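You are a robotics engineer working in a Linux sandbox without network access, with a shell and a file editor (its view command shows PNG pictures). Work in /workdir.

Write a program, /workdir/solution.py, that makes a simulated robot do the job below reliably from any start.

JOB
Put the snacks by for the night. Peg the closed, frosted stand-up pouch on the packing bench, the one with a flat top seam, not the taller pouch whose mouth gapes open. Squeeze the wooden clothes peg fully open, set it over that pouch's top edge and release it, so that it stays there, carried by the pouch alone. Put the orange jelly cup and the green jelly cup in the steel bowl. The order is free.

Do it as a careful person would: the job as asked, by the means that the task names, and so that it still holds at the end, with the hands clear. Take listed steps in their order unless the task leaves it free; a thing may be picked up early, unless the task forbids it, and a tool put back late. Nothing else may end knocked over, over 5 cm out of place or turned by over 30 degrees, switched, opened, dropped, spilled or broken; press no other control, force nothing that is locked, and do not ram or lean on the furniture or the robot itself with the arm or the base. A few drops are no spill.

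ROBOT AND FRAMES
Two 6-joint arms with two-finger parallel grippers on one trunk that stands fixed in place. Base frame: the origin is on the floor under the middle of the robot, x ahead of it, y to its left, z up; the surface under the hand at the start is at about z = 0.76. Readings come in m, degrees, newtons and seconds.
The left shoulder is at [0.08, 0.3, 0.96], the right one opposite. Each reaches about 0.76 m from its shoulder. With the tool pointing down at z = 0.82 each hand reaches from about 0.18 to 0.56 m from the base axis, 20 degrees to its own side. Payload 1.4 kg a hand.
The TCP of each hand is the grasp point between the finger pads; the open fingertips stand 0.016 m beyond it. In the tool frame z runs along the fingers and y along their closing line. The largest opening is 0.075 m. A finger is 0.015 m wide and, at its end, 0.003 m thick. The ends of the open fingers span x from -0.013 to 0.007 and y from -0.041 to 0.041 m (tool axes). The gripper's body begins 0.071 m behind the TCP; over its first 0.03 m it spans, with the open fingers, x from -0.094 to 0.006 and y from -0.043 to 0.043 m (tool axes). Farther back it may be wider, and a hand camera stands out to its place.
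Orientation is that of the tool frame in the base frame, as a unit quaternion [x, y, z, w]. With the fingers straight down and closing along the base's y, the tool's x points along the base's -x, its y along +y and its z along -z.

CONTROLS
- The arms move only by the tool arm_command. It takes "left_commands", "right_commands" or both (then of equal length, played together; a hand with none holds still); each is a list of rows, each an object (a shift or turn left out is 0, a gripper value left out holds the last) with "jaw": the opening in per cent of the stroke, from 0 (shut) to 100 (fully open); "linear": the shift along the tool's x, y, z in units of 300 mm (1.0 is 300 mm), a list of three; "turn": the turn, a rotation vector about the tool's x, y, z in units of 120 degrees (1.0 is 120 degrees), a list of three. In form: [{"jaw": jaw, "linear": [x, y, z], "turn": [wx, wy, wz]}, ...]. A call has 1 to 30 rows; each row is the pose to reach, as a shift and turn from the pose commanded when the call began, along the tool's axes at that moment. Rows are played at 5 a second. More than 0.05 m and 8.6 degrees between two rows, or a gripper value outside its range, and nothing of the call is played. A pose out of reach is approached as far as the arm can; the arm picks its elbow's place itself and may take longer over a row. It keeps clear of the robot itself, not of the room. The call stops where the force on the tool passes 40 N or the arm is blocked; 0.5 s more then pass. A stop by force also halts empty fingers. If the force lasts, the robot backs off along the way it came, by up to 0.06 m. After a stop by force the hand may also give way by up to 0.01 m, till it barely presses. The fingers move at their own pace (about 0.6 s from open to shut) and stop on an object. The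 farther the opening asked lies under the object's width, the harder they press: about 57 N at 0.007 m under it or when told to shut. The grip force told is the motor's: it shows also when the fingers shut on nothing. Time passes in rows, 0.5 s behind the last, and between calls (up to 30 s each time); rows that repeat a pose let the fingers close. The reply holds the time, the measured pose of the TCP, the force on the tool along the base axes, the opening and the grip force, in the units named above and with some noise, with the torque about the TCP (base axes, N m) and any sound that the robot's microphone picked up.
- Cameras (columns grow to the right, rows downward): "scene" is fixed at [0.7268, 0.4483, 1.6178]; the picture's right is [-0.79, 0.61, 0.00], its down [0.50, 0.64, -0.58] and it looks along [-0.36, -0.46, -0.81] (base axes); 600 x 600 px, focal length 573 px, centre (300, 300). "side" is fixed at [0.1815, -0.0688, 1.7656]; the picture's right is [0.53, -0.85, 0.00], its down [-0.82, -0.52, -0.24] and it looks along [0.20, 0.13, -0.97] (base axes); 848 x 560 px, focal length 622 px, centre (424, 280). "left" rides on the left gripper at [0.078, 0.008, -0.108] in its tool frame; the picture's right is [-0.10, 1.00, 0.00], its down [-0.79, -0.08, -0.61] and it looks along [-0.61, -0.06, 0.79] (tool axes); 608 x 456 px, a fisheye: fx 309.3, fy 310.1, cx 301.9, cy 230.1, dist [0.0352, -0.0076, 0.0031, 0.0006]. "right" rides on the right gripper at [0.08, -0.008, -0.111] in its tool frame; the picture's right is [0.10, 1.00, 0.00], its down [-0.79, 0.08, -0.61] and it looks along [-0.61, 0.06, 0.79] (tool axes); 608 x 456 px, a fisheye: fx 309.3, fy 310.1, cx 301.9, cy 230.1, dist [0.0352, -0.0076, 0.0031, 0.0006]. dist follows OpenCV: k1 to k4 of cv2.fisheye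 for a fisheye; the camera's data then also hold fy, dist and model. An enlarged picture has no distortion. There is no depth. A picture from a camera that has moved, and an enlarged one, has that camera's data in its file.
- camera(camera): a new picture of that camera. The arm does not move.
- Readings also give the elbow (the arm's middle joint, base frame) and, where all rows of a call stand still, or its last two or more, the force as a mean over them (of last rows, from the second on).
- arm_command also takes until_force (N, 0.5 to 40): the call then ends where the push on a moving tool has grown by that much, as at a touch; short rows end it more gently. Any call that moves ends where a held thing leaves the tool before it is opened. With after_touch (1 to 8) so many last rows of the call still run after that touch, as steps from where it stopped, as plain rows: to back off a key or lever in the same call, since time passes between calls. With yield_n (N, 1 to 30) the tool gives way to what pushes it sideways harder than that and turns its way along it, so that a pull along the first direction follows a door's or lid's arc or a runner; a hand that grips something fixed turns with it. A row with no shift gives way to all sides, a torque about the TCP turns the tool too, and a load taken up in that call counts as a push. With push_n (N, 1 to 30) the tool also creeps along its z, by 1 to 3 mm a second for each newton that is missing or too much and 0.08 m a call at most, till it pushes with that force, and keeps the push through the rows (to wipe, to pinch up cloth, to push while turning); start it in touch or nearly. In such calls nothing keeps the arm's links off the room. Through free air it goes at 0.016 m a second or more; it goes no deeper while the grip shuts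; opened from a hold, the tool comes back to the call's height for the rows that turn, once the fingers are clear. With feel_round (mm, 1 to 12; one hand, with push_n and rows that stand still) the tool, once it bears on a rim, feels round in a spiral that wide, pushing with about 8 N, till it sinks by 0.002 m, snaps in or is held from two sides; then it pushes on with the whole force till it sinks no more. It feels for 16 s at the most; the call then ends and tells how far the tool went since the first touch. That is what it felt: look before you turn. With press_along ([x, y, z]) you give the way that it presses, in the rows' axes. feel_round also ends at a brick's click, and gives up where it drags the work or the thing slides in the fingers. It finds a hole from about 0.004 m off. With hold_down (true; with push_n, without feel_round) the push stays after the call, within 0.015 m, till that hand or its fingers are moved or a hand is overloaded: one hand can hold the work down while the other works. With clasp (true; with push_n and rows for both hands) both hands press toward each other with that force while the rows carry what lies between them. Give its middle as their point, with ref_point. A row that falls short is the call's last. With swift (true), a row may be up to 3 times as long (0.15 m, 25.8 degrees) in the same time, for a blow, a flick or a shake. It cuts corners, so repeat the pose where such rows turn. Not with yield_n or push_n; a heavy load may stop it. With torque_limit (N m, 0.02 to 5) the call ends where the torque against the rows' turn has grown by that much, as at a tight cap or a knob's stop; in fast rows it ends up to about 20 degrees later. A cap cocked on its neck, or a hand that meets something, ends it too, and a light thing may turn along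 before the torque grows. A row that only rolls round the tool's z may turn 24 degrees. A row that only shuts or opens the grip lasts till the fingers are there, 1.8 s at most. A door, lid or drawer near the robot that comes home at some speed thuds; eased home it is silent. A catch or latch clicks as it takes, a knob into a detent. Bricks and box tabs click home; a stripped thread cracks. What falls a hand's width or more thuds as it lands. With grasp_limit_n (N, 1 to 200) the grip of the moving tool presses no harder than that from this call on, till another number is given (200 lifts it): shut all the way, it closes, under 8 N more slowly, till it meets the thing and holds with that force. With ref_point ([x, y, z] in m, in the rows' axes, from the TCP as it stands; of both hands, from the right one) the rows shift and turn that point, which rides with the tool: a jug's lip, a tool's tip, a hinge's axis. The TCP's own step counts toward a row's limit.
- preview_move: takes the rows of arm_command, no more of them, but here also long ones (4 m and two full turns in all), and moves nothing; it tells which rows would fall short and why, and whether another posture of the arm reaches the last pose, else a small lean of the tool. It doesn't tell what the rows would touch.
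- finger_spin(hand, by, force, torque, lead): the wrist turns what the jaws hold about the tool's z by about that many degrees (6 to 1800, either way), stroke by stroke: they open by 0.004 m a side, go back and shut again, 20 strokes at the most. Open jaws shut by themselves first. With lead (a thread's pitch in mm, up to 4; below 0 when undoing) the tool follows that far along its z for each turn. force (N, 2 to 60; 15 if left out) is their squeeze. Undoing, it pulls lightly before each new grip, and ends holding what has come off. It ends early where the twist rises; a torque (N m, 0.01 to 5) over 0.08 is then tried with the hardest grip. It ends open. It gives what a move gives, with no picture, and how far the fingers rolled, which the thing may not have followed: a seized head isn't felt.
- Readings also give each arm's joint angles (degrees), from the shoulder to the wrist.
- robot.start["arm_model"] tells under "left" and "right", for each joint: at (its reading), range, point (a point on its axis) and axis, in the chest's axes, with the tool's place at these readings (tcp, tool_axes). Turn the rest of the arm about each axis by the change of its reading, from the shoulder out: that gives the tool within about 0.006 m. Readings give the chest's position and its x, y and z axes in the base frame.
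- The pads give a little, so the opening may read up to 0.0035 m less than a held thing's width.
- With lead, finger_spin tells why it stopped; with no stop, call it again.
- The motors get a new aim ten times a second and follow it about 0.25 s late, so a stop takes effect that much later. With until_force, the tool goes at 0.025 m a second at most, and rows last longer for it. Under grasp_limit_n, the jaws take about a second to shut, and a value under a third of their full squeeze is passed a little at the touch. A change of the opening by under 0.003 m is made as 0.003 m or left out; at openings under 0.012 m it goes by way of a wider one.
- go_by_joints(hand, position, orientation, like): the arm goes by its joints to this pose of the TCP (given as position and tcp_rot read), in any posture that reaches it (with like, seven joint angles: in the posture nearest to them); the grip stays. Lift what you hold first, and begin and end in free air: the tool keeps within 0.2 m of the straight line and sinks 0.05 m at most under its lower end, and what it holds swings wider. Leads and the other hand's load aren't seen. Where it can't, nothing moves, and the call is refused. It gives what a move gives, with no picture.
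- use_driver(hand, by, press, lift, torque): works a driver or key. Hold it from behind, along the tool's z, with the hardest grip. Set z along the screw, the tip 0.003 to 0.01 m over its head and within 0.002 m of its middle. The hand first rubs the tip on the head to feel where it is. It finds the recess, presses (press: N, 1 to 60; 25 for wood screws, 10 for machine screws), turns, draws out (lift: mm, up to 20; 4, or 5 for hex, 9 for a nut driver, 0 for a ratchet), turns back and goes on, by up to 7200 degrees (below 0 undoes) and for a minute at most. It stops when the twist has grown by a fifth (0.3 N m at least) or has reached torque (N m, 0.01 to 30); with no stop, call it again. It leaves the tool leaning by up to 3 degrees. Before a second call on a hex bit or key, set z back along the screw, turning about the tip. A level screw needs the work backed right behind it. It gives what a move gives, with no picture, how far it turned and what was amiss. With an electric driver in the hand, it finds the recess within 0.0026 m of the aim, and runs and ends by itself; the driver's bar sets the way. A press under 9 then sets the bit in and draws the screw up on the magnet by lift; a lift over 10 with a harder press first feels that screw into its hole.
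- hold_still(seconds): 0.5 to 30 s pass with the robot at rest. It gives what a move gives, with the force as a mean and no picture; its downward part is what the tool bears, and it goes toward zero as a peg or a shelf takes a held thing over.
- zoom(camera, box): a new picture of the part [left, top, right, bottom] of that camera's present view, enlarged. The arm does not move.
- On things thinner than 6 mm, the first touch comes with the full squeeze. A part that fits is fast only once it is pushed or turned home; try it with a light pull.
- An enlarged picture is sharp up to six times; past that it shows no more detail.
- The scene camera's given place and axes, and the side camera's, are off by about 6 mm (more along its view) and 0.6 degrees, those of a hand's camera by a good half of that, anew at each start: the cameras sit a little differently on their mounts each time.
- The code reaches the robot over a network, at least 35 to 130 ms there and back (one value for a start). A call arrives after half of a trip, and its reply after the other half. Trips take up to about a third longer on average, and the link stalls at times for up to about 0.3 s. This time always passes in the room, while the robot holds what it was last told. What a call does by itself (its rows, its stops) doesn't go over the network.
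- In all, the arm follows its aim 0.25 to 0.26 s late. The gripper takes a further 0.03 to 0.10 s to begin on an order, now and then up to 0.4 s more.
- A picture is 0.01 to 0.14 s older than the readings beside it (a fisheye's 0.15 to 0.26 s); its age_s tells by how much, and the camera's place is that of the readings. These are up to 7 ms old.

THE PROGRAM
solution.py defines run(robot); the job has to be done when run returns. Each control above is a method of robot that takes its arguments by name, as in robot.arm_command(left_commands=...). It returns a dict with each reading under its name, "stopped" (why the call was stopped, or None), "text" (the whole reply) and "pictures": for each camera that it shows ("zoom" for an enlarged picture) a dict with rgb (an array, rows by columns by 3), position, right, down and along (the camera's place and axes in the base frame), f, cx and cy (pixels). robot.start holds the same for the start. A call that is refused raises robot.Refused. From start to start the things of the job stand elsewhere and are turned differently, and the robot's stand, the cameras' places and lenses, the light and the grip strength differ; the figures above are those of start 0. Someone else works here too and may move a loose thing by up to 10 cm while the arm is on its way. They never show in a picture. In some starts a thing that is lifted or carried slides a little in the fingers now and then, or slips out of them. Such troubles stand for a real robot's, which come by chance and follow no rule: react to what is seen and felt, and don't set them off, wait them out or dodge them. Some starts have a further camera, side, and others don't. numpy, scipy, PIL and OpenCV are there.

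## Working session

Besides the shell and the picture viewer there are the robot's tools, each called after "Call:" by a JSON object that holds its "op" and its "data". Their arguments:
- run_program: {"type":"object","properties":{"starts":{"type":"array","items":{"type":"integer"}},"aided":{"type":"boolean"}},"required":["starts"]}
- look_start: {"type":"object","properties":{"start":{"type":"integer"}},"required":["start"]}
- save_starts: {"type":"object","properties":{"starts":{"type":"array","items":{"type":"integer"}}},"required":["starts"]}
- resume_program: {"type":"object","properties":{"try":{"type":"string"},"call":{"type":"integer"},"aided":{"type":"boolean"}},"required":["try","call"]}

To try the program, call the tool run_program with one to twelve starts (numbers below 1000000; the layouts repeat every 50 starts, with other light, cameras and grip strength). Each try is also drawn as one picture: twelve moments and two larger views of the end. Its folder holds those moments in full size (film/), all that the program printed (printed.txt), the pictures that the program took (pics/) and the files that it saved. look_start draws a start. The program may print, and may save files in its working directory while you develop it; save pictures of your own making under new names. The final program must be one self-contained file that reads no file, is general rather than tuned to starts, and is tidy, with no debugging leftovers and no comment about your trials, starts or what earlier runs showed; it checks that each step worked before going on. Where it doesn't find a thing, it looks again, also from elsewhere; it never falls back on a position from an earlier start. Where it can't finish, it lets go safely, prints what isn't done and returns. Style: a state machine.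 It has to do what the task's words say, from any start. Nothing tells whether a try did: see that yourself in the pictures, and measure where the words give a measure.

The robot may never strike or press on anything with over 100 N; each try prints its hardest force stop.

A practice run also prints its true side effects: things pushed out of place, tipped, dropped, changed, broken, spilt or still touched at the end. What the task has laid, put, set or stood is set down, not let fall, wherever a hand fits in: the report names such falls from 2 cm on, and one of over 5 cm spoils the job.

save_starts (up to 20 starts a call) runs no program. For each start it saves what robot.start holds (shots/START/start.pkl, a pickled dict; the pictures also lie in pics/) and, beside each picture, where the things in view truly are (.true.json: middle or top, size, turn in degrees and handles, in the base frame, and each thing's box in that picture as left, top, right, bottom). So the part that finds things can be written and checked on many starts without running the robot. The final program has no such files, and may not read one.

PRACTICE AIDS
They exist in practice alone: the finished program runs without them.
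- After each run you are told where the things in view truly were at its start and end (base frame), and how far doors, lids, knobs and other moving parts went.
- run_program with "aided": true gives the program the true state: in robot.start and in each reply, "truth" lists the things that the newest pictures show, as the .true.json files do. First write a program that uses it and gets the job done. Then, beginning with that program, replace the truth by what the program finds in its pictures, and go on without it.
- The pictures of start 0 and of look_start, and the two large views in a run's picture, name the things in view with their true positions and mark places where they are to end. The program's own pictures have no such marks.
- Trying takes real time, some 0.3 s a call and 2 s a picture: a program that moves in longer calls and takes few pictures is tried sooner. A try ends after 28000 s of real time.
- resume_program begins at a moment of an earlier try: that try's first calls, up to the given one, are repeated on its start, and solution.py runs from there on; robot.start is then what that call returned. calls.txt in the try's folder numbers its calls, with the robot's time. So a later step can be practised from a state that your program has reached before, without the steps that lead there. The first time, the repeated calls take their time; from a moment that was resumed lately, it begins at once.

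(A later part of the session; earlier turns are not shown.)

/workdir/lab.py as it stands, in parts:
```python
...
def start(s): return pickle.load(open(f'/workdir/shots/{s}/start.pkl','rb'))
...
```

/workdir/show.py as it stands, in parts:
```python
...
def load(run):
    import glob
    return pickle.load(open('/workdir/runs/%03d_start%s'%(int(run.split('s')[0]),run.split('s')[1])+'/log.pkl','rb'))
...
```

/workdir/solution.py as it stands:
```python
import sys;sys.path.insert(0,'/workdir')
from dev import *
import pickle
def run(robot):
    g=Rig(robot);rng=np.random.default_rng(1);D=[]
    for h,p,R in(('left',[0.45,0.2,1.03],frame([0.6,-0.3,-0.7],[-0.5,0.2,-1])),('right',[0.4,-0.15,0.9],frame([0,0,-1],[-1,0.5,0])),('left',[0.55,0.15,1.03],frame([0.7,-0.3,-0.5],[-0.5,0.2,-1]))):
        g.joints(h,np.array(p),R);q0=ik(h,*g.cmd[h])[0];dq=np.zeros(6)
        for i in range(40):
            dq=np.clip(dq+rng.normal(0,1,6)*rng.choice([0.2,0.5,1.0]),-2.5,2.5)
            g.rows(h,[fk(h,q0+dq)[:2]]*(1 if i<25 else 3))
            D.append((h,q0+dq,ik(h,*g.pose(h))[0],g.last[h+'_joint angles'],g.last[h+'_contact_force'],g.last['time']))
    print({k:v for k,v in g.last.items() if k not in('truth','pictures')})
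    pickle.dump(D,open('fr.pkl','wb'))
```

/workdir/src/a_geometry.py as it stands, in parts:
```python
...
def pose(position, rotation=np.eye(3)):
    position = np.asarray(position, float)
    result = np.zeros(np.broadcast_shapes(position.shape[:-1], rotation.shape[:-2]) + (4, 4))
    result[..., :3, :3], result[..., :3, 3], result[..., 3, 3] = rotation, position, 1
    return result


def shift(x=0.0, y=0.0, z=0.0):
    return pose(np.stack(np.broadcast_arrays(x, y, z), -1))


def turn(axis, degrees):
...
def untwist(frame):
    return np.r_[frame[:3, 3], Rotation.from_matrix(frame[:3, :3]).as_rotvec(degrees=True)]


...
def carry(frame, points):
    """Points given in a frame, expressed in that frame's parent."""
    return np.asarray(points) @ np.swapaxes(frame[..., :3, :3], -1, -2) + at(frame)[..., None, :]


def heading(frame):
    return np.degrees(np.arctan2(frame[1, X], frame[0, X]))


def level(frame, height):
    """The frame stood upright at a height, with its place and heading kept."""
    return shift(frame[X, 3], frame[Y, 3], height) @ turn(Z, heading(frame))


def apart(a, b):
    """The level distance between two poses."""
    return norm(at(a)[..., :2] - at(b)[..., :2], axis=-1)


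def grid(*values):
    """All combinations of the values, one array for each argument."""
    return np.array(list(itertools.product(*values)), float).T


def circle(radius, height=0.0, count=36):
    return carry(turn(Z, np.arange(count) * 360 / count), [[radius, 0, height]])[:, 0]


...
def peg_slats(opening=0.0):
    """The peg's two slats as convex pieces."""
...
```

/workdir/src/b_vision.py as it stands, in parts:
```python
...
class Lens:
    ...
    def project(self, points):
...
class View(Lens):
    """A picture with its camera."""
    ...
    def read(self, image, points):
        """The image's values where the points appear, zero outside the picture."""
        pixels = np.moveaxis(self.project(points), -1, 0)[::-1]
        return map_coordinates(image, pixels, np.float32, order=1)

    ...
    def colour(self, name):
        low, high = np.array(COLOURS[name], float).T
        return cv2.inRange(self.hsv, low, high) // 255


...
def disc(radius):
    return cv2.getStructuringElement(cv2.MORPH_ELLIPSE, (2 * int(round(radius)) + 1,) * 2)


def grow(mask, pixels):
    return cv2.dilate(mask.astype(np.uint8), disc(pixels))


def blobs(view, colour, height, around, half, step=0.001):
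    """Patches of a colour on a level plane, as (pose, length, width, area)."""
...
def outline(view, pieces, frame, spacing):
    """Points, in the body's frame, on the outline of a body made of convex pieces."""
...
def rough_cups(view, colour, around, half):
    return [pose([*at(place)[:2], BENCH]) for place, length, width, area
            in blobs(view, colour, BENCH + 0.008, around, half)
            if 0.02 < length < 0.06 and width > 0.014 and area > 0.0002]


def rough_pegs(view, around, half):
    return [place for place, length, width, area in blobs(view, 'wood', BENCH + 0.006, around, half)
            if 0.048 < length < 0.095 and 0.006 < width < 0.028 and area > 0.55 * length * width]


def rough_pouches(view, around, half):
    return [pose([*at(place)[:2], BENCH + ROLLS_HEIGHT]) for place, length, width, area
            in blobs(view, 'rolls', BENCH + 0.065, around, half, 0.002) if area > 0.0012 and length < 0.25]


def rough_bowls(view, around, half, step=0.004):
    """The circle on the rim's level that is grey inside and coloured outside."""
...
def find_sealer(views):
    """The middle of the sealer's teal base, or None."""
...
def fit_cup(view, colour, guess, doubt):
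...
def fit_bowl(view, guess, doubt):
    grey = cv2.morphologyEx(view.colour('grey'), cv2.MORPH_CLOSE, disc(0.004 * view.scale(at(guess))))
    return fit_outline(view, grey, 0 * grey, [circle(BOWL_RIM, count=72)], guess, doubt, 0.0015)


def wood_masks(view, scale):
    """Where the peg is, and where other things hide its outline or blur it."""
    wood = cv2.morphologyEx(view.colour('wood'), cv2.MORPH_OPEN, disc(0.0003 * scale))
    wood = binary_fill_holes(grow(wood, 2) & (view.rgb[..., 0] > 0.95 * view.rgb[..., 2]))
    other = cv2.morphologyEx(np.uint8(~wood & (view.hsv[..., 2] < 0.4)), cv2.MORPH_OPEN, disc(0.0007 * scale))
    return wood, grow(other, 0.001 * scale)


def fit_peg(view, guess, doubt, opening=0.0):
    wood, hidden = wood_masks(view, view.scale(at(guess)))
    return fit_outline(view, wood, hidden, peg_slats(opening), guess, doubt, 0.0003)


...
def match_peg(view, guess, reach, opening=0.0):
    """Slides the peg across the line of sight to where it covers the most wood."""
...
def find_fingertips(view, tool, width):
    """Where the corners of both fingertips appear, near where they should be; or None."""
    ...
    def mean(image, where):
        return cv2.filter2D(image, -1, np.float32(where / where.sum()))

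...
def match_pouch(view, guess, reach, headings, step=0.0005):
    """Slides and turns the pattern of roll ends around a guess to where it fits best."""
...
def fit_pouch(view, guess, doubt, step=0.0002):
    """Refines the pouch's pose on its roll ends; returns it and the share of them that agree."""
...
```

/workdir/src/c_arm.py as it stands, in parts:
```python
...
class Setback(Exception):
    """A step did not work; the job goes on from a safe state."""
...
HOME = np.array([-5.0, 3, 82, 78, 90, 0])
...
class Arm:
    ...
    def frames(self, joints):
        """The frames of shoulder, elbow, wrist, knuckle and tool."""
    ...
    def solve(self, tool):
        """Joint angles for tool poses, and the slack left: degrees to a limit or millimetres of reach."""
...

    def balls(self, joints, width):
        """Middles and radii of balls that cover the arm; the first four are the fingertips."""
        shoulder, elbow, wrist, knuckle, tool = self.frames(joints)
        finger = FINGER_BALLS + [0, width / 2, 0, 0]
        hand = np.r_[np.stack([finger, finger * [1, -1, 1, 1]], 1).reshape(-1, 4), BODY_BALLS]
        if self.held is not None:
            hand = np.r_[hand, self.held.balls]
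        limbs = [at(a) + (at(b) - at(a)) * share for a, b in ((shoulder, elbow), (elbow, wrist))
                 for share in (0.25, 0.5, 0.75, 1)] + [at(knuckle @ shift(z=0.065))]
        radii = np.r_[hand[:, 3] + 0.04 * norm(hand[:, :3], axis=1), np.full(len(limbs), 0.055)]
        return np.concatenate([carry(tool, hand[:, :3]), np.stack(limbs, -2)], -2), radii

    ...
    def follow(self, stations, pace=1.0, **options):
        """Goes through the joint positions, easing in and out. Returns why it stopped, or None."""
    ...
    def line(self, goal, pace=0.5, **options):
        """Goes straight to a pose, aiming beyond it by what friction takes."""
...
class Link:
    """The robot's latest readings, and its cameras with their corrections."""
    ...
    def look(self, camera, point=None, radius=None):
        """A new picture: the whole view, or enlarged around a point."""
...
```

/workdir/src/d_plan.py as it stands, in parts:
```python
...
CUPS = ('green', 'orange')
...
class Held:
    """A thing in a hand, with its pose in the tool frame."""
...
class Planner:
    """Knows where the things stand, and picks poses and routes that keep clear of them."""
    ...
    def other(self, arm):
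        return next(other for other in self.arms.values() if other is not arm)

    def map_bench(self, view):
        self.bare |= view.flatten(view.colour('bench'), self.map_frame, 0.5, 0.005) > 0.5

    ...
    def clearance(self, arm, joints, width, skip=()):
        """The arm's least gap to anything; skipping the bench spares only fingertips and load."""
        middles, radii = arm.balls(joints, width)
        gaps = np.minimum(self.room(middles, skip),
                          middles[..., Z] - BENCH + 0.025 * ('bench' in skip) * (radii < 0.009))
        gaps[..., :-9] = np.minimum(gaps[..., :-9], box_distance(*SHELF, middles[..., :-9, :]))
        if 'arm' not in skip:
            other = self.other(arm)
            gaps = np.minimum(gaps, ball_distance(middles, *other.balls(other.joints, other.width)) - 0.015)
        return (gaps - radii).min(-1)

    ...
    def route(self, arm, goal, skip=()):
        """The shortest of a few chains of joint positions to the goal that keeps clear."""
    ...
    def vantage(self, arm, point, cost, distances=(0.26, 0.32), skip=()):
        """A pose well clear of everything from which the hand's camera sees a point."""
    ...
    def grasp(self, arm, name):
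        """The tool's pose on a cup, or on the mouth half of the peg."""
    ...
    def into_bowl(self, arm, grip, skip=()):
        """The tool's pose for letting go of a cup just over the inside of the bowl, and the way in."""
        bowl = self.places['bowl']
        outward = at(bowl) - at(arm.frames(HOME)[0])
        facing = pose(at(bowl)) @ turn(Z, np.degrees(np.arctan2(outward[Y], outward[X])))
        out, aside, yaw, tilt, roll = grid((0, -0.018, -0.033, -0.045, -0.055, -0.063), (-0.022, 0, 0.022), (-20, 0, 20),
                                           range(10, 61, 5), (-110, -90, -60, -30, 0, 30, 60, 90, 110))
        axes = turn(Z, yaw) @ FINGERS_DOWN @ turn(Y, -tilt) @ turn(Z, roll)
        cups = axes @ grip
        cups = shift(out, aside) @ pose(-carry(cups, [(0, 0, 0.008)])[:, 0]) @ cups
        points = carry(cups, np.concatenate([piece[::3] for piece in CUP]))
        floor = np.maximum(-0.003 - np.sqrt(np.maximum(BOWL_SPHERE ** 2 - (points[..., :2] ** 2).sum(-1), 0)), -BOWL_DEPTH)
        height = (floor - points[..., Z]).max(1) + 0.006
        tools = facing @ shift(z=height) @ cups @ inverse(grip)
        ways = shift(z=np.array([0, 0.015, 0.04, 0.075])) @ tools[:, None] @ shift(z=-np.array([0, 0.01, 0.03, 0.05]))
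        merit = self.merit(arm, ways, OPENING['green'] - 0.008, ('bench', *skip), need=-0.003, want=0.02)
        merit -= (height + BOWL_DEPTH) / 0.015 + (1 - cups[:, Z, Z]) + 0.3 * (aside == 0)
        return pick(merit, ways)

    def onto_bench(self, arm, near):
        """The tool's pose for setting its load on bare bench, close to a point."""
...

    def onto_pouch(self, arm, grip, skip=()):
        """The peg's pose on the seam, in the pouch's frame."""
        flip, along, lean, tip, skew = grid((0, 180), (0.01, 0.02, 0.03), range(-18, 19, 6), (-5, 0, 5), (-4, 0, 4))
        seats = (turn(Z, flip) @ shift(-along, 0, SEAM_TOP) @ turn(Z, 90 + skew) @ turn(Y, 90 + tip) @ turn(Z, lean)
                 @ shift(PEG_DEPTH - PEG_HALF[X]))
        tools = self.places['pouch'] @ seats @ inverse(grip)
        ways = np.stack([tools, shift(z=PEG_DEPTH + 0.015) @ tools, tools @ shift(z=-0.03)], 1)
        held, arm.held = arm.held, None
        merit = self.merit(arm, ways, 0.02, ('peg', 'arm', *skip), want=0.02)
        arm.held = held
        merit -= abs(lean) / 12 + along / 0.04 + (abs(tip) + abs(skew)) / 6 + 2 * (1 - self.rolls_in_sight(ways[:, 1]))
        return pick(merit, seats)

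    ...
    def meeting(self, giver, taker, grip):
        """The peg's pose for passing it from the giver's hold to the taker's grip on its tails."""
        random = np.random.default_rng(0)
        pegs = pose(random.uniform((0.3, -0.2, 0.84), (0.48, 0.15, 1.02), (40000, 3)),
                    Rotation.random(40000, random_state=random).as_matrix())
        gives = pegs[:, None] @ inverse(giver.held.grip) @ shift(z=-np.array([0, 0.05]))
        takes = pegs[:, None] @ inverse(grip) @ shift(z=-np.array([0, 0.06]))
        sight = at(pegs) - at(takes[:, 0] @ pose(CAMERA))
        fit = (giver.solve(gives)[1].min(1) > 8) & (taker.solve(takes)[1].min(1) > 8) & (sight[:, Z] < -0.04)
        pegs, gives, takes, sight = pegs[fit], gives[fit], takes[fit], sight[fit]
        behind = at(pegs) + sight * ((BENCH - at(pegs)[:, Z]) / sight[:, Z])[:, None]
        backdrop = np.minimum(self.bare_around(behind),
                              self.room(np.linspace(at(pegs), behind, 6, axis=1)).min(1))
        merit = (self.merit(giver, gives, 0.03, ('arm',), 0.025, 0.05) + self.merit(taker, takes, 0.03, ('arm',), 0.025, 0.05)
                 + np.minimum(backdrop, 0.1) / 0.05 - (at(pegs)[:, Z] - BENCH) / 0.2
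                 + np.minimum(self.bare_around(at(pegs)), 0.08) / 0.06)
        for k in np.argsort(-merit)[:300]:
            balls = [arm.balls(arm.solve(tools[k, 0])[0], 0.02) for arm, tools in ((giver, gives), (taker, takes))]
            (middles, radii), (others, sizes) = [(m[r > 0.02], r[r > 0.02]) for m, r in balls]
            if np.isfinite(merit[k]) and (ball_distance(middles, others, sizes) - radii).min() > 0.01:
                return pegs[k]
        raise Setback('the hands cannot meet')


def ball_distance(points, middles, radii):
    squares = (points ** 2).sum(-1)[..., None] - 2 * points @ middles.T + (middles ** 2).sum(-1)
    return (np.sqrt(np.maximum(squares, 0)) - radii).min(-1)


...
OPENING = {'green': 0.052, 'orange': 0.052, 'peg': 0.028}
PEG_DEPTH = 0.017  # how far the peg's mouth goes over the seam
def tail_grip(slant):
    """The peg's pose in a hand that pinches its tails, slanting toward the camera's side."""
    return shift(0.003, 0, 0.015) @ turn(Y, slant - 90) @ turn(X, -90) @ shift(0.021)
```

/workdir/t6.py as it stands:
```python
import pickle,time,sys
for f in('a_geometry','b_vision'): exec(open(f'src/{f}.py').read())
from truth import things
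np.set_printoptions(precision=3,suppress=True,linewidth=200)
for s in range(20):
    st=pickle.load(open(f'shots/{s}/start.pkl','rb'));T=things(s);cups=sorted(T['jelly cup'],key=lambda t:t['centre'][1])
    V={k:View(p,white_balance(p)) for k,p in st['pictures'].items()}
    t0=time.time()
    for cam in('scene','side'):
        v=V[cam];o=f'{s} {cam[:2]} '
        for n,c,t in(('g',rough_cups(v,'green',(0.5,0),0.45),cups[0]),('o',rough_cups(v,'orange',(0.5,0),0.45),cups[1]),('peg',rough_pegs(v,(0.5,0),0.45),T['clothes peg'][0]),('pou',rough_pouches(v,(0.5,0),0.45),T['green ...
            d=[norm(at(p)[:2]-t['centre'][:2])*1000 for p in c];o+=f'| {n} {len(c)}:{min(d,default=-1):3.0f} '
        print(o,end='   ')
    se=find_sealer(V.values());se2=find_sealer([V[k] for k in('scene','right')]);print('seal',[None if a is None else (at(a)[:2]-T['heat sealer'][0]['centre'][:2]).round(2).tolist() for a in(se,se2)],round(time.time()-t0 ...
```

```bash
cd /workdir; python3 - <<'E'
s=open('src/c_arm.py').read()
s=s.replace("def balls(self, joints, width):\n        \"\"\"Middles and radii of balls that cover the arm; the first four are the fingertips.\"\"\"","def balls(self, joints, width, load=None):\n        \"\"\"Middles and radii of balls that cover the hand and its load, then nine for the limbs.\"\"\"")
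s=s.replace("""        if self.held is not None:
            hand = np.r_[hand, self.held.balls]""","""        if load is not None:
            hand = np.r_[hand, load.balls]""")
open('src/c_arm.py','w').write(s)
s=open('src/d_plan.py').read()
s=s.replace("middles, radii = arm.balls(joints, width)\n","middles, radii = arm.balls(joints, width, None if 'load' in skip else arm.held)\n")
s=s.replace("*other.balls(other.joints, other.width))","*other.balls(other.joints, other.width, other.held))")
s=s.replace("""        held, arm.held = arm.held, None
        merit = self.merit(arm, ways, 0.02, ('peg', 'arm', *skip), want=0.02)
        arm.held = held
""","""        merit = self.merit(arm, ways, 0.02, ('peg', 'arm', 'load'), want=0.02)
""").replace("def onto_pouch(self, arm, grip, skip=()):","def onto_pouch(self, arm, grip):")
s=s.replace("shift(z=np.array([0, 0.015, 0.04, 0.075])) @ tools[:, None] @ shift(z=-np.array([0, 0.01, 0.03, 0.05]))","shift(z=np.array([0, 0.02, 0.05, 0.09])) @ tools[:, None] @ shift(z=-np.array([0, 0, 0.01, 0.025]))")
s=s.replace("('bench', *skip), need=-0.003, want=0.02)","('bench', 'load', *skip), need=0.0, want=0.015)")
s=s.replace("(ball_distance(middles, others, sizes) - radii).min() > 0.01","(ball_distance(middles, others, sizes) - radii).min() > 0.022")
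open('src/d_plan.py','w').write(s)
s=open('src/b_vision.py').read()
s=s.replace("""    other = cv2.morphologyEx(np.uint8(~wood & (view.hsv[..., 2] < 0.4)), cv2.MORPH_OPEN, disc(0.0007 * scale))
    return wood, grow(other, 0.001 * scale)
""","""    return wood, cv2.erode(np.uint8(~wood & (view.hsv[..., 2] < 0.4)), disc(0.0007 * scale))
""").replace('"""Where the peg is, and where other things hide its outline or blur it."""','"""Where the peg is, and where something dark may hide it."""')
s=s.replace("""    return [pose([*at(place)[:2], BENCH]) for place, length, width, area
            in blobs(view, colour, BENCH + 0.008, around, half)
            if 0.02 < length < 0.06 and width > 0.014 and area > 0.0002]
""","""    \"\"\"Patches that may be the cup, those with bare bench around them first.\"\"\"
    cups = [pose([*at(place)[:2], BENCH]) for place, length, width, area
            in blobs(view, colour, BENCH + 0.008, around, half)
            if 0.02 < length < 0.06 and width > 0.014 and area > 0.0002]
    middle = grid(*[np.linspace(-0.012, 0.012, 7)] * 2, [0.012]).T
    cups = [cup for cup in cups if np.percentile(view.read(view.hsv[..., 1], carry(cup, middle)), 85) > 0.58]
    return sorted(cups, key=lambda cup: -view.read(view.colour('bench'), carry(cup, circle(0.04))).mean())
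""")
open('src/b_vision.py','w').write(s)
E
python3 t12.py | cut -c1-80;  python3 t6.py | cut -c1-140
cat > src/e_job.py <<'E'
# ------------------------------------------------------------------ the job

HEIGHTS = {'green': BENCH, 'orange': BENCH, 'peg': BENCH + PEG_HALF[Z],
           'bowl': BENCH + BOWL_HEIGHT, 'pouch': BENCH + ROLLS_HEIGHT}
GRIP_FORCE = {'green': 18, 'orange': 18, 'peg': 200}
GRIP_WIDTH = {'green': (0.012, 0.042), 'orange': (0.012, 0.042), 'peg': (0.003, 0.0145)}
MIDDLE = np.array([0.38, -0.04])  # both arms reach here
MOUTH = shift(PEG_HALF[X])
MOST_SETBACKS = 12


class Job:
    """A state machine: each state is a method that returns the next state."""

    def __init__(self, robot):
        self.robot, self.link = robot, Link(robot)
        self.arms = self.link.arms
        self.plan = Planner(self.arms)
        self.places = self.plan.places
        self.todo = ['green', 'orange', 'peg']
        self.arm = self.taker = self.slant = None
        self.setbacks = 0

    @property
    def task(self):
        return self.todo[0]

    def run(self):
        state = self.prepare
        while state is not None:
            try:
                state = state()
            except (Setback, self.robot.Refused) as trouble:
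                print(f'{state.__name__}: {trouble}')
                self.setbacks += 1
                state = self.recover if self.setbacks < MOST_SETBACKS else None
        print('not done: ' + ', '.join(self.todo) if self.todo else 'done')

    # ---------------------------------------------------------- states

    def prepare(self):
        views = {name: View(picture, self.link.gains[name]) for name, picture in self.robot.start['pictures'].items()}
        sealer = find_sealer(views.values())
        if sealer is not None:
            self.places['sealer'] = sealer
        for arm in self.arms.values():
            self.calibrate(arm)
            arm.follow([HOME])
        bowls = [self.locate('bowl', name, views[name]) for name in self.link.fixed]
        if len(bowls) == 2 and all(bowl is not None for bowl in bowls):
            self.link.offsets[self.link.fixed[1]][:2] = (at(bowls[0]) - at(bowls[1]))[:2]
        self.plan.map_bench(views[self.link.fixed[0]])
        return self.choose

    def choose(self):
        if not self.todo:
            return self.check
        self.survey()
        for name in ('pouch', 'bowl', self.task):
            if name not in self.places:
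                self.search(name)
        if self.task == 'peg':
            options = [(self.plan.onto_pouch(arm, tail_grip(slant))[0] - abs(slant - 42) / 60, arm, slant)
                       for arm in self.arms.values() for slant in (35, 45, 55, 65, 75)]
            merit, self.taker, self.slant = max(options, key=lambda option: option[0])
            if not np.isfinite(merit):
                raise Setback('the top of the pouch is out of reach')
            first = self.plan.other(self.taker)
        else:
            first = min(self.arms.values(), key=lambda arm: apart(arm.frames(HOME)[0], self.places['bowl']))
        second = self.plan.other(first)
        better = self.plan.grasp(second, self.task)[0] > self.plan.grasp(first, self.task)[0] + 2.2
        self.arm = second if better else first
        return self.take

    def take(self):
        arm, name = self.arm, self.task
        self.go_home(self.plan.other(arm))
        arm.grip(OPENING[name])
        self.inspect(arm, name)
        merit, tool = self.plan.grasp(arm, name)
        if not np.isfinite(merit):
            raise Setback(f'the {arm.name} hand cannot get at the {name}')
        grip = inverse(tool) @ self.places[name]
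        self.travel(arm, tool @ shift(z=-0.05))
        for back in (0.02, 0.0, 0.0, 0.0):
            seen = self.track(arm, name)
            goal = pose(at(seen @ inverse(grip)), (self.places[name] @ inverse(grip))[:3, :3])
            if back:
                arm.place(goal @ shift(z=-back))
            elif norm(at(goal) - at(arm.tool)) < 0.0025:
                break
            else:
                arm.line(goal, 0.3)
        grip = inverse(arm.tool) @ seen
        grip[Y, 3] = 0
        arm.grip(0, GRIP_FORCE[name])
        arm.held = Held(name, grip)
        del self.places[name]
        self.feel_load(arm)
        arm.line(shift(z=0.03) @ arm.tool @ shift(z=-0.015))
        self.feel_load(arm)
        if name == 'peg':
            return self.relay if arm is self.taker else self.hand_over
        nearer = apart(self.plan.other(arm).frames(HOME)[0], self.places['bowl']) < apart(arm.frames(HOME)[0], self.places['bowl'])
        return self.relay if nearer and self.plan.into_bowl(arm, grip)[0] < -2.5 else self.put_in_bowl

    def relay(self):
        self.set_down(self.arm)
        self.go_home(self.arm)
        return self.choose

    def put_in_bowl(self):
        arm, name = self.arm, self.task
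        merit, way = self.plan.into_bowl(arm, arm.held.grip)
        if not np.isfinite(merit):
            raise Setback('the bowl is out of reach')
        self.travel(arm, way[-1])
        bowl, quality = fit_bowl(self.link.look(arm.name), self.places['bowl'], (0.012, 0.012, 0.008, 3, 3, 1))
        if quality < 0.4:
            raise Setback('the bowl is not where it was')
        self.anchor('bowl', bowl)
        merit, way = self.plan.into_bowl(arm, arm.held.grip)
        for tool in way[:0:-1]:
            arm.place(tool, 0.004)
            self.feel_load(arm)
        arm.line(way[0], 0.3)
        self.places[name] = arm.tool @ arm.held.grip
        self.release(arm, OPENING[name] - 0.008)
        for tool in way[1:]:
            arm.line(tool)
        self.link.look(arm.name)
        self.todo.pop(0)
        self.go_home(arm)
        return self.choose

    def hand_over(self):
        giver, taker, grip = self.arm, self.taker, tail_grip(self.slant)
        peg = self.plan.meeting(giver, taker, grip)
        self.travel(giver, peg @ inverse(giver.held.grip))
        taker.grip(0.026)
        peg = giver.tool @ giver.held.grip
        self.travel(taker, peg @ inverse(grip) @ shift(z=-0.06))
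        self.feel_load(giver)
        for back in (0.035, 0.012, 0.0, 0.0, 0.0, 0.0):
            view = self.link.look(taker.name, at(peg), 0.06)
            peg = match_peg(view, peg, 0.027 if back > 0.03 else 0.006)
            peg, quality = fit_peg(view, peg, (0.004, 0.008, 0.004, 2, 4, 3))
            if quality < 0.6:
                raise Setback('the peg is not to be seen in the hand')
            goal = peg @ inverse(grip)
            if not back and norm(at(goal) - at(taker.tool)) < 0.0015:
                break
            taker.place(goal @ shift(z=-back), 0.001, 0.3)
        grip = inverse(taker.tool) @ peg
        taker.grip(0)
        taker.held = Held('peg', grip, squeezed=True)
        self.feel_load(taker)
        self.release(giver, 0.03)
        giver.line(giver.tool @ shift(z=-0.05))
        self.arm = taker
        self.see_load(taker)
        self.go_home(giver)
        return self.set_peg

    def set_peg(self):
        arm = self.arm
        self.survey()
        merit, seat = self.plan.onto_pouch(arm, arm.held.grip)
        if not np.isfinite(merit):
            raise Setback('the top of the pouch is out of reach')
        tool = self.places['pouch'] @ seat @ inverse(arm.held.grip)
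        self.travel(arm, shift(z=PEG_DEPTH + 0.03) @ tool @ shift(z=-0.02))
        peg = arm.tool @ arm.held.grip
        for hover in (0.012, 0.004, 0.004, 0.004, 0.004):
            view = self.link.look(arm.name, (at(self.places['pouch']) + at(arm.tool @ arm.held.grip)) / 2, 0.075)
            pouch = match_pouch(view, self.places['pouch'], 0.03, range(-8, 9, 2))
            pouch, quality = fit_pouch(view, pouch, (0.005, 0.005, 0.008, 3, 3, 3))
            peg, quality = fit_peg(view, arm.tool @ arm.held.grip, (0.001, 0.001, 0.001, 0.5, 2, 1), PEG_OPEN)
            self.anchor('pouch', pouch)
            now = inverse(pouch) @ peg @ MOUTH
            wanted = shift(z=PEG_DEPTH + hover) @ seat @ MOUTH
            miss = at(wanted) - at(now)
            if hover < 0.01 and abs(miss[Y]) < 0.0008 and abs(miss[Z]) < 0.003:
                break
            axes = self.places['pouch'][:3, :3]
            mouth = pose(at(arm.tool @ arm.held.grip @ MOUTH), axes)
            arm.place(mouth @ pose(miss, wanted[:3, :3] @ now[:3, :3].T) @ inverse(mouth) @ arm.tool, 0.0008, 0.3)
        arm.line(shift(z=-(at(now)[Z] - SEAM_TOP + PEG_DEPTH)) @ arm.tool, 0.15)
        self.link.look(arm.name, at(arm.tool @ arm.held.grip @ MOUTH), 0.075)
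        self.places['peg'] = arm.tool @ arm.held.grip
        self.release(arm, 0.03)
        arm.line(arm.tool @ shift(z=-0.03))
        self.link.look(arm.name, at(self.places['peg'] @ MOUTH), 0.075)
        self.todo.pop(0)
        self.go_home(arm)
        return self.choose

    def check(self):
        return None

    def recover(self):
        for arm in self.arms.values():
            if arm.held is not None:
                self.set_down(arm)
            self.go_home(arm)
        return self.choose

    # ---------------------------------------------------------- finding things

    def calibrate(self, arm):
        """Corrects the place of the hand's camera by where it shows the fingertips."""
        for _ in range(4):
            view = self.link.look(arm.name, at(arm.tool @ shift(0.006, 0, 0.016)), 0.058)
            tips = find_fingertips(view, arm.tool, arm.width)
            if tips is not None:
                true, rays = tips[0], tips[1] - at(view.frame)
                rays /= norm(rays, axis=1, keepdims=True)
                across = np.eye(3) - rays[:, :, None] * rays[:, None, :]
                camera = np.linalg.solve(across.sum(0), np.einsum('kij,kj->i', across, true))
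                if norm(across[0] @ (true[0] - camera)) < 0.0008 and norm(camera - at(view.frame)) < 0.016:
                    self.link.offsets[arm.name] += (camera - at(view.frame)) @ arm.tool[:3, :3]
                    return
            arm.line(shift(-0.01, 0, 0.035) @ arm.tool)

    def locate(self, name, camera, view, around=(0.5, 0.0), half=0.42):
        """A thing's pose as one camera sees it, or None."""
        tilt, height = (3, 0.012) if camera in self.arms else (0.6, 0.002)
        doubt = (0.01, 0.01, height, tilt, tilt, 5)
        if name in CUPS:
            fits = (fit_cup(self.link.look(camera, at(guess), 0.05), name, guess, doubt)
                    for guess in rough_cups(view, name, around, half)[:3])
        elif name == 'peg':
            fits = (fit_peg(self.link.look(camera, at(guess), 0.06), guess, doubt)
                    for guess in rough_pegs(view, around, half)[:3])
        elif name == 'bowl':
            fits = (fit_bowl(view, guess, doubt) for guess in rough_bowls(view, around, half))
        else:
            guesses = sorted(rough_pouches(view, around, half), key=lambda guess: norm(at(guess)[:2] - around))
            closes = ((self.link.look(camera, at(guess), 0.1), guess) for guess in guesses[:3])
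            fits = (fit_pouch(close, match_pouch(close, guess, 0.045, range(0, 360, 3)), doubt)
                    for close, guess in closes)
        return next((place for place, quality in fits if quality > 0.6), None)

    def note(self, name, place):
        """Records where a thing stands; a peg keeps the direction known for its mouth."""
        place = level(place, HEIGHTS[name])
        if name == 'peg' and name in self.places and place[:3, X] @ self.places[name][:3, X] < 0:
            place = place @ turn(Z, 180)
        self.places[name] = place

    def survey(self, cameras=None):
        """Looks anew for all that stands on the bench; what is hidden keeps its last place."""
        held = [arm.held.name for arm in self.arms.values() if arm.held is not None]
        wanted = [name for name in ('bowl', 'pouch', *self.todo) if name not in held]
        for camera in cameras or self.link.fixed:
            if wanted:
                view = self.link.look(camera)
                self.plan.map_bench(view)
            for name in list(wanted):
                place = self.locate(name, camera, view)
                if place is not None:
                    self.note(name, place)
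                    wanted.remove(name)

    def search(self, name):
        raise Setback(f'the {name} is not to be found')

    def anchor(self, name, place):
        """Shifts all known places so that this thing is where a hand's camera sees it."""
        move = (at(place) - at(self.places[name])) * [1, 1, 0]
        for known in self.places:
            self.places[known] = pose(move) @ self.places[known]
        self.plan.map_frame = pose(move) @ self.plan.map_frame
        for camera in self.link.fixed:
            self.link.offsets[camera] += move

    def inspect(self, arm, name):
        """Looks at a thing from a safe distance; at the peg from its side, to tell tails from mouth."""
        hinge = self.places[name][:3, Y]

        def cost(toward_camera):
            return 8 * np.maximum(0.8 - abs(toward_camera @ hinge), 0) if name == 'peg' else 1 - toward_camera[:, Z]

        merit, tool = self.plan.vantage(arm, at(self.places[name]), cost, skip=(name,))
        if not np.isfinite(merit):
            raise Setback(f'no place to look at the {name} from')
        self.travel(arm, tool)
        self.survey()
        place = self.locate(name, arm.name, self.link.look(arm.name), at(self.places[name]), 0.08)
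        if place is None:
            del self.places[name]
            raise Setback(f'the {name} is not where it was')
        self.anchor(name, place)
        if name == 'peg':
            evidence = fork_evidence(self.link.look(arm.name, at(place), 0.05), place)
            self.places[name] = level(place @ turn(Z, 180 * (evidence < 0)), HEIGHTS[name])

    def track(self, arm, name):
        """The pose of a cup or the peg, seen from close by."""
        known = self.places[name]
        view = self.link.look(arm.name, at(known), 0.06)
        doubt = (0.008, 0.008, 0.008, 3, 3, 4)
        if name == 'peg':
            guesses = [guess @ turn(Z, 180 * (guess[:3, X] @ known[:3, X] < 0)) for guess in rough_pegs(view, at(known), 0.07)]
            fits = [fit_peg(view, guess, doubt) for guess in [*guesses[:1], known]]
        else:
            fits = [fit_cup(view, name, guess, doubt) for guess in [*rough_cups(view, name, at(known), 0.05)[:1], known]]
        place, quality = max(fits, key=lambda fit: fit[1])
        if quality < 0.5:
            raise Setback(f'the {name} is not where it was')
        self.anchor(name, place)
        if name == 'peg':
            self.note(name, place)
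        return place

    # ---------------------------------------------------------- moving and holding

    def travel(self, arm, goal, skip=()):
        joints = goal if goal.ndim == 1 else arm.solve(goal)[0]
        stopped = arm.follow(self.plan.route(arm, joints, skip), 1.0 if arm.held is None else 0.7)
        if stopped:
            raise Setback(f'the {arm.name} arm stopped: {stopped}')

    def go_home(self, arm):
        if norm(arm.joints - HOME) > 4:
            self.travel(arm, HOME)

    def feel_load(self, arm):
        least, most = GRIP_WIDTH[arm.held.name]
        if not least < arm.width < most:
            name, arm.held = arm.held.name, None
            raise Setback(f'the {name} is not in the {arm.name} hand')

    def see_load(self, arm):
        peg = arm.tool @ arm.held.grip
        view = self.link.look(arm.name, at(peg), 0.05)
        peg, quality = fit_peg(view, match_peg(view, peg, 0.006, PEG_OPEN), (0.003, 0.003, 0.002, 1, 5, 3), PEG_OPEN)
        if quality < 0.5:
            raise Setback('the peg is not held open')
        arm.held = Held('peg', inverse(arm.tool) @ peg, squeezed=True)

    def release(self, arm, width):
        arm.grip(width)
        arm.held = None

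    def set_down(self, arm):
        name = arm.held.name
        merit, tool = self.plan.onto_bench(arm, MIDDLE)
        if not np.isfinite(merit):
            raise Setback(f'no place to set the {name} down')
        self.travel(arm, shift(z=0.05) @ tool)
        arm.place(shift(z=0.015) @ tool)
        arm.line(shift(z=-0.003) @ tool, 0.2)
        self.places[name] = level(arm.tool @ arm.held.grip, HEIGHTS[name])
        self.release(arm, OPENING[name])
        arm.line(shift(z=0.03) @ arm.tool @ shift(z=-0.02))


def run(robot):
    Job(robot).run()
E
cat > src/z_debug.py <<'E'


# ---- development hooks
import functools, pickle, time as _time, traceback
np.set_printoptions(precision=1, suppress=True, linewidth=200)
_S = dict(n=0, truth=None, link=None, pic=0)
def _true(name):
    key = dict(green='jelly cup', orange='jelly cup', peg='clothes peg', pouch='green wafer roll pouch', bowl='steel mixing bowl')[name]
    return [t for t in (_S['truth'] or []) if t['name'] == key]
class _Spy:
    def __init__(s, r): s.r = r; s.start = r.start; s.Refused = r.Refused
    def __getattr__(s, k):
        f = getattr(s.r, k)
        def g(**kw):
            o = f(**kw); _S['n'] += 1
            if 'truth' in o and o.get('pictures'): _S['truth'] = o['truth']
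            if o.get('pictures'): _S['cam'] = kw['camera']
            if o.get('stopped'): print('   STOP', o['stopped'])
            if 'sound' in o.get('text', '') or 'heard' in o.get('text', ''): print('   SOUND', [l for l in o['text'].split('\n') if 'sound' in l or 'heard' in l])
            return o
        return g
def _wrap_fit(fname, pieces, name):
    f = globals()[fname]
    def g(view, *a, **k):
        place, q = f(view, *a, **k)
        nm = a[0] if name is None else name
        cam = _S.get('cam'); txt = ''
        T = _true(nm)
        if T:
            t = min(T, key=lambda t: norm(np.array(t['centre']) - at(place)))
            dz = dict(green=0.011, orange=0.011, peg=-0.003, pouch=-0.0245, bowl=-0.045)[nm]
            txt = f" err {(at(place) + [0, 0, dz] - t['centre']) * 1000} yaw {(heading(place) - t['yaw'] + 180) % 360 - 180:.1f} ttilt {t['tilt']}"
        if cam in ('left', 'right'):
            txt += f" intool {at(inverse(_S['link'].arms[cam].tool) @ place) * 1000} up {place[2, :3] * 57.3}"
        _S['pic'] += 1
        print(f"  [{_S['n']}] #{_S['pic']} {cam} {nm} q={q:.2f} at {at(place) * 1000}{txt}")
        im = np.ascontiguousarray((view.rgb[..., ::-1] * 255).astype(np.uint8))
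        P = pieces(a, k)
        pts = carry(place, outline(view, P, place, 0.0015 if nm != 'bowl' else 0.008) if P else np.r_[ROLL_ENDS, grid(np.linspace(-.065, .065, 40), [0], [SEAM_TOP]).T])
        for u in view.project(pts).clip(-5000, 5000): cv2.circle(im, np.int32(np.round(u * 8)), 10, (0, 0, 255), -1, cv2.LINE_AA, 3)
        cv2.imwrite(f"fit{_S['pic']:03d}_{cam}_{nm}_{q:.2f}.jpg", im)
        if cam in ('left', 'right') or q < 0.6:
            pickle.dump(dict(f=fname, data=view.data, frame=view.frame, gain=_S['link'].gains[cam], a=a, k=k, out=(place, q), truth=T, tool=_S['link'].arms[cam].tool if cam in ('left', 'right') else None), open(f"fit{_S['pic']:03d}.pkl", 'wb'))
        return place, q
    globals()[fname] = g
_wrap_fit('fit_cup', lambda a, k: CUP, None)
_wrap_fit('fit_peg', lambda a, k: peg_slats(a[2] if len(a) > 2 else 0), 'peg')
_wrap_fit('fit_bowl', lambda a, k: [circle(BOWL_RIM, count=72)], 'bowl')
_wrap_fit('fit_pouch', lambda a, k: None, 'pouch')
def _wrap(cls, name, after=None):
    f = getattr(cls, name)
    @functools.wraps(f)
    def g(s, *a, **k):
        if after is None: print(f"[{_S['n']}] t={s.link.readings['time']} {name.upper()} {s.todo} {s.arm and s.arm.name}")
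        o = f(s, *a, **k)
        if after: print(f"  [{_S['n']}] {name}", after(s, a, o))
        return o
    setattr(cls, name, g)
for _n in ('prepare', 'choose', 'take', 'relay', 'put_in_bowl', 'hand_over', 'squeeze', 'set_peg', 'check', 'recover', 'finish'):
    if hasattr(Job, _n): _wrap(Job, _n)
_wrap(Arm, 'grip', lambda s, a, o: f"{s.name} {a} -> {o} F={s.link.readings[s.name + '_grasp_force']}")
_wrap(Arm, 'line', lambda s, a, o: f"{s.name} left {untwist(inverse(s.tool) @ a[0]) * [1000, 1000, 1000, 1, 1, 1]} F={s.link.readings[s.name + '_contact_force']} w={s.width}")
_wrap(Job, 'calibrate', lambda s, a, o: s.link.offsets[a[0].name] * 1000)
for _n in ('grasp', 'into_bowl', 'onto_bench', 'onto_pouch', 'vantage'): _wrap(Planner, _n, lambda s, a, o: f'{a[0].name} {o[0]:.2f}')
_fe = fork_evidence
def fork_evidence(v, p):
    o = _fe(v, p); print(f'  fork {o:.3f} side {carry(inverse(p), [at(v.frame)])[0] * 1000}'); return o
def run(robot):
    import io, contextlib
    with open('log.txt', 'w', buffering=1) as log, contextlib.redirect_stdout(log):
        job = Job(_Spy(robot)); _S['link'] = job.link
        if os.environ.get('X') or os.path.exists('/workdir/todo.txt'): job.todo = open('/workdir/todo.txt').read().split()
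        try: job.run()
        except Exception: traceback.print_exc(file=log)
    L = open('log.txt').read().split('\n')
    print('\n'.join(l[:150] for l in L if l and not l.startswith(('[', '  ['))and not l.startswith('  fork'))[-900:])
import os
E
cat > build.sh <<'E'
#!/bin/sh
cd /workdir
if [ "$1" = final ]; then cat src/[a-y]_*.py > solution.py; else cat src/*.py > solution.py; fi
python3 -c "import ast;ast.parse(open('solution.py').read())" && wc -l solution.py
E
chmod +x build.sh; sed -i 's/^MOST_SETBACKS = .*/MOST_SETBACKS = 2/' src/e_job.py; ./build.sh
```

```text
 0 g: -0.0/-3.7(h13 t25) -0.1/-2.4(h12 t20)o: -0.1/-3.7(h13 t25) -inf | peg -0.8
 1 g: -0.1/-inf -0.0/-2.2(h12 t20)o: -0.9/-inf -1.1/-2.1(h11 t19) | peg -0.4 -0.
 2 g: -0.1/-inf -0.1/-3.6(h13 t25)o: -0.0/-inf -1.4/-3.8(h11 t19) | peg -0.7 -0.
 3 g: -inf -0.1/-3.0(h13 t24)o: -0.1/-inf -0.2/-2.8(h12 t20) | peg -0.3 -0.7 | l
 4 g: -inf -0.2/-2.8(h11 t20)o: -0.2/-inf -0.4/-3.0(h13 t24) | peg -1.5 -1.5 | l
 5 g: -0.1/-inf -0.1/-3.6(h13 t25)o: -0.0/-inf -0.1/-3.6(h13 t25) | peg -1.2 -1.
 6 g: -0.1/-inf -0.1/-1.9(h9 t10)o: -0.1/-inf -0.1/-1.9(h9 t10) | peg -0.8 -0.7 
 7 g: -0.0/-inf -0.0/-1.7(h9 t10)o: -0.1/-inf -0.0/-1.7(h9 t10) | peg -1.1 -1.5 
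 8 g: -inf -0.1/-2.9(h13 t24)o: -0.1/-inf -0.1/-2.9(h13 t24) | peg -0.5 -0.4 | l
 9 g: -0.1/-inf -0.2/-1.9(h7 t5)o: -0.1/-inf -0.8/-1.8(h12 t22) | peg -0.9 -1.3 
10 g: -1.8/-inf -0.1/-2.2(h12 t20)o: -0.4/-inf -1.2/-2.1(h11 t19) | peg -1.9 -1.
11 g: -1.9/-inf -0.1/-3.6(h13 t25)o: -0.1/-inf -inf | peg -1.4 -1.1 | l -0.8 -1.
12 g: -0.9/-inf -0.8/-1.8(h12 t22)o: -0.6/-inf -0.6/-2.1(h11 t17) | peg -1.8 -1.
13 g: -inf -0.1/-info: -1.4/-inf -inf | peg -0.5 -0.7 | l -0.8 -1.2 -1.9 -2.2 -2
14 g: -1.6/-inf -0.1/-4.1(h13 t25)o: -0.9/-inf -1.0/-inf | peg -0.6 -0.3 | l -3.
15 g: -0.1/-inf -0.1/-2.2(h12 t20)o: -0.0/-inf -2.9/-2.2(h11 t19) | peg -0.8 -0.
16 g: -0.1/-inf -0.1/-2.2(h12 t20)o: -0.0/-inf -inf | peg -0.9 -0.9 | l -1.2 -1.
17 g: -0.1/-inf -0.1/-2.2(h12 t20)o: -0.1/-inf -2.0/-2.1(h11 t19) | peg -3.0 -1.
18 g: -0.1/-inf -0.2/-info: -0.1/-inf -0.2/-inf | peg -1.0 -1.5 | l -inf -inf -i
19 g: -0.1/-inf -0.2/-3.7(h13 t25)o: -0.1/-inf -0.1/-3.7(h13 t25) | peg -1.1 -1.
0 sc | g 1: 15 | o 5:  8 | peg 1:  8 | pou 2:  2 | bowl 1: 10    0 si | g 1:  3 | o 2:  9 | peg 1:  4 | pou 2:  7 | bowl 1:  6    seal [[0.0
1 sc | g 1:  5 | o 2: 10 | peg 1:  7 | pou 2: 12 | bowl 1:  4    1 si | g 1:  2 | o 2:  1 | peg 0: -1 | pou 2:  7 | bowl 1:  4    seal [[-0.
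2 sc | g 1: 17 | o 1:259 | peg 1: 18 | pou 2:  5 | bowl 1: 15    2 si | g 1:  6 | o 3:  9 | peg 1:  5 | pou 1:  2 | bowl 1:  9    seal [[0.0
3 sc | g 1:  2 | o 2:  6 | peg 1:  6 | pou 2: 23 | bowl 1:  8    3 si | g 1:  2 | o 3:  2 | peg 1:  4 | pou 2: 20 | bowl 1:  6    seal [[0.0
4 sc | g 1: 18 | o 2: 13 | peg 1: 10 | pou 2: 13 | bowl 1: 14    4 si | g 1: 12 | o 1: 14 | peg 1: 11 | pou 2: 15 | bowl 1: 10    seal [[0.0
5 sc | g 1:  6 | o 3:  6 | peg 1:  8 | pou 2: 26 | bowl 1: 12    5 si | g 1: 10 | o 2:  9 | peg 1:  7 | pou 2:  7 | bowl 1:  4    seal [[0.0
6 sc | g 1: 37 | o 2: 45 | peg 1: 41 | pou 2: 27 | bowl 1: 28    6 si | g 1:  3 | o 1:  2 | peg 1:  3 | pou 2: 10 | bowl 1:  3    seal [[0.0
7 sc | g 1: 14 | o 2: 12 | peg 1: 11 | pou 1:  9 | bowl 1: 10    7 si | g 1: 11 | o 2: 10 | peg 1: 10 | pou 2: 13 | bowl 1: 13    seal [[0.0
8 sc | g 1:  5 | o 1:  7 | peg 0: -1 | pou 2:  9 | bowl 1:  6    8 si | g 0: -1 | o 2:  5 | peg 1:  7 | pou 2:  7 | bowl 1:  9    seal [[-0.
9 sc | g 1: 23 | o 1:245 | peg 2: 20 | pou 2: 19 | bowl 1: 16    9 si | g 1:  3 | o 2:  5 | peg 1:  4 | pou 1:  6 | bowl 1:  4    seal [[-0.
10 sc | g 1: 10 | o 2:  5 | peg 1: 10 | pou 1: 20 | bowl 1: 10    10 si | g 1: 11 | o 3:  7 | peg 1:  6 | pou 2:  8 | bowl 1:  5    seal [[-
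11 sc | g 1:  3 | o 2:  5 | peg 1:  7 | pou 2: 29 | bowl 1:  6    11 si | g 1:  6 | o 1:  4 | peg 1:  3 | pou 2: 10 | bowl 1:  1    seal [[0
12 sc | g 1: 20 | o 1: 19 | peg 1: 16 | pou 1:  8 | bowl 1: 13    12 si | g 1:  3 | o 1:  3 | peg 1:  1 | pou 2:  5 | bowl 1:  5    seal [[0
13 sc | g 1: 10 | o 4: 15 | peg 1: 11 | pou 2: 18 | bowl 1:  8    13 si | g 1:  4 | o 2:  7 | peg 2:  5 | pou 1:  7 | bowl 1:  8    seal [[0
14 sc | g 1:  2 | o 2:  2 | peg 1: 12 | pou 2:  3 | bowl 1:  3    14 si | g 1: 12 | o 1: 14 | peg 1:  9 | pou 2:  2 | bowl 1: 15    seal [[-
15 sc | g 1: 13 | o 1:320 | peg 2:  8 | pou 2:  8 | bowl 1: 13    15 si | g 1:  7 | o 2: 11 | peg 1:  7 | pou 2:  6 | bowl 1: 13    seal [[0
16 sc | g 1: 15 | o 1: 24 | peg 1: 21 | pou 2: 18 | bowl 1: 18    16 si | g 1:  2 | o 3:  6 | peg 1:  3 | pou 1:  5 | bowl 1:  5    seal [[0
17 sc | g 1:  7 | o 2:  9 | peg 1: 12 | pou 2: 13 | bowl 1:  6    17 si | g 1:  7 | o 1:  7 | peg 1:  7 | pou 1:  4 | bowl 1: 10    seal [[-
18 sc | g 1:  3 | o 3:  5 | peg 1:  7 | pou 2:  2 | bowl 1:  4    18 si | g 1:  8 | o 2: 10 | peg 1:  5 | pou 2:  4 | bowl 1:  2    seal [[0
19 sc | g 1:  8 | o 2:  9 | peg 1:  3 | pou 2:  4 | bowl 1:  4    19 si | g 1: 10 | o 2: 12 | peg 1:  9 | pou 1: 12 | bowl 1:  6    seal [[0
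1311 solution.py
```

Call:
{"op": "run_program", "data": {"starts": [0], "aided": true}}

```text
start 0: the program ran to its end; ended at 227 s after 168 calls; force stops 0; side effects: none; picture: runs/009_start0/film.png
truly, at the start (base frame, m): clothes peg jaw middle [0.34, 0.041, 0.769], turned to -0.0 degrees (shut 0.0, open 12.0); clothes peg middle [0.34, 0.036, 0.763], turned 86.0 degrees; green wafer roll pouch middle [0.479, 0.111, 0.84], turned -2.0 degrees; jelly cup middle [0.464, 0.33, 0.771], turned -63.0 degrees; steel mixing bowl middle [0.628, -0.046, 0.805], turned 6.0 degrees; jelly cup middle [0.389, -0.115, 0.771], turned -42.0 degrees; sealer timer dial middle [0.561, -0.365, 0.791], turned to 0.0 degrees (shut 0.0, open 240.0); memo pad middle [0.579, 0.33, 0.764], turned -110.0 degrees; clear wrapper middle [0.621, 0.361, 0.76], its own corners [[0.588, 0.399, 0.76], [0.58, 0.33, 0.76], [0.655, 0.322, 0.76], [0.662, 0.391, 0.76]], 100% lying open; sealer arm middle [0.713, -0.37, 0.902], turned to -0.0 degrees (shut 0.0, open 20.0); heat sealer middle [0.73, -0.37, 0.809], turned -90.0 degrees; tea carton flap middle [0.727, 0.212, 0.768], turned to 52.0 degrees (shut 0.0, open 88.0); foil tea packet middle [0.795, 0.217, 0.77], turned 94.0 degrees; tea carton middle [0.793, 0.217, 0.772], turned 94.0 degrees
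truly, at the end (base frame, m): clothes peg jaw middle [0.537, 0.27, 0.77], turned to -0.0 degrees (shut 0.0, open 12.0); clothes peg middle [0.533, 0.273, 0.763], turned -35.0 degrees; green wafer roll pouch middle [0.479, 0.111, 0.839]; jelly cup middle [0.635, -0.066, 0.798], turned -93.0 degrees; steel mixing bowl middle [0.628, -0.046, 0.805], turned 6.0 degrees; jelly cup middle [0.635, -0.068, 0.775], turned -19.0 degrees; sealer timer dial middle [0.561, -0.365, 0.791], turned to 0.0 degrees (shut 0.0, open 240.0); memo pad middle [0.579, 0.33, 0.764], turned -110.0 degrees; sealer arm middle [0.713, -0.37, 0.902], turned to -0.0 degrees (shut 0.0, open 20.0); clear wrapper middle [0.621, 0.361, 0.76], its own corners [[0.588, 0.399, 0.76], [0.58, 0.33, 0.76], [0.655, 0.322, 0.76], [0.662, 0.391, 0.76]], 100% lying open
truly, parts that move: clothes peg jaw turns from 0 (shut) to 12 (open) degrees: -0 at the start, -0 to 12 on the way, -0 at the end; sealer timer dial turns from 0 (shut) to 240 (open) degrees: 0 at the start, 0 to 0 on the way, 0 at the end; sealer arm turns from 0 (shut) to 20 (open) degrees: -0 at the start, -0 to -0 on the way, -0 at the end; tea carton flap turns from 0 (shut) to 88 (open) degrees: 52 at the start, 52 to 52 on the way, 52 at the end
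   SOUND ['heard: thud']
   STOP stopped in row 6 (left hand): the held thing left the tool; the commanded pose is now the measured one
   SOUND ['heard: thud, thud']
   SOUND ['heard: thud']
done
```

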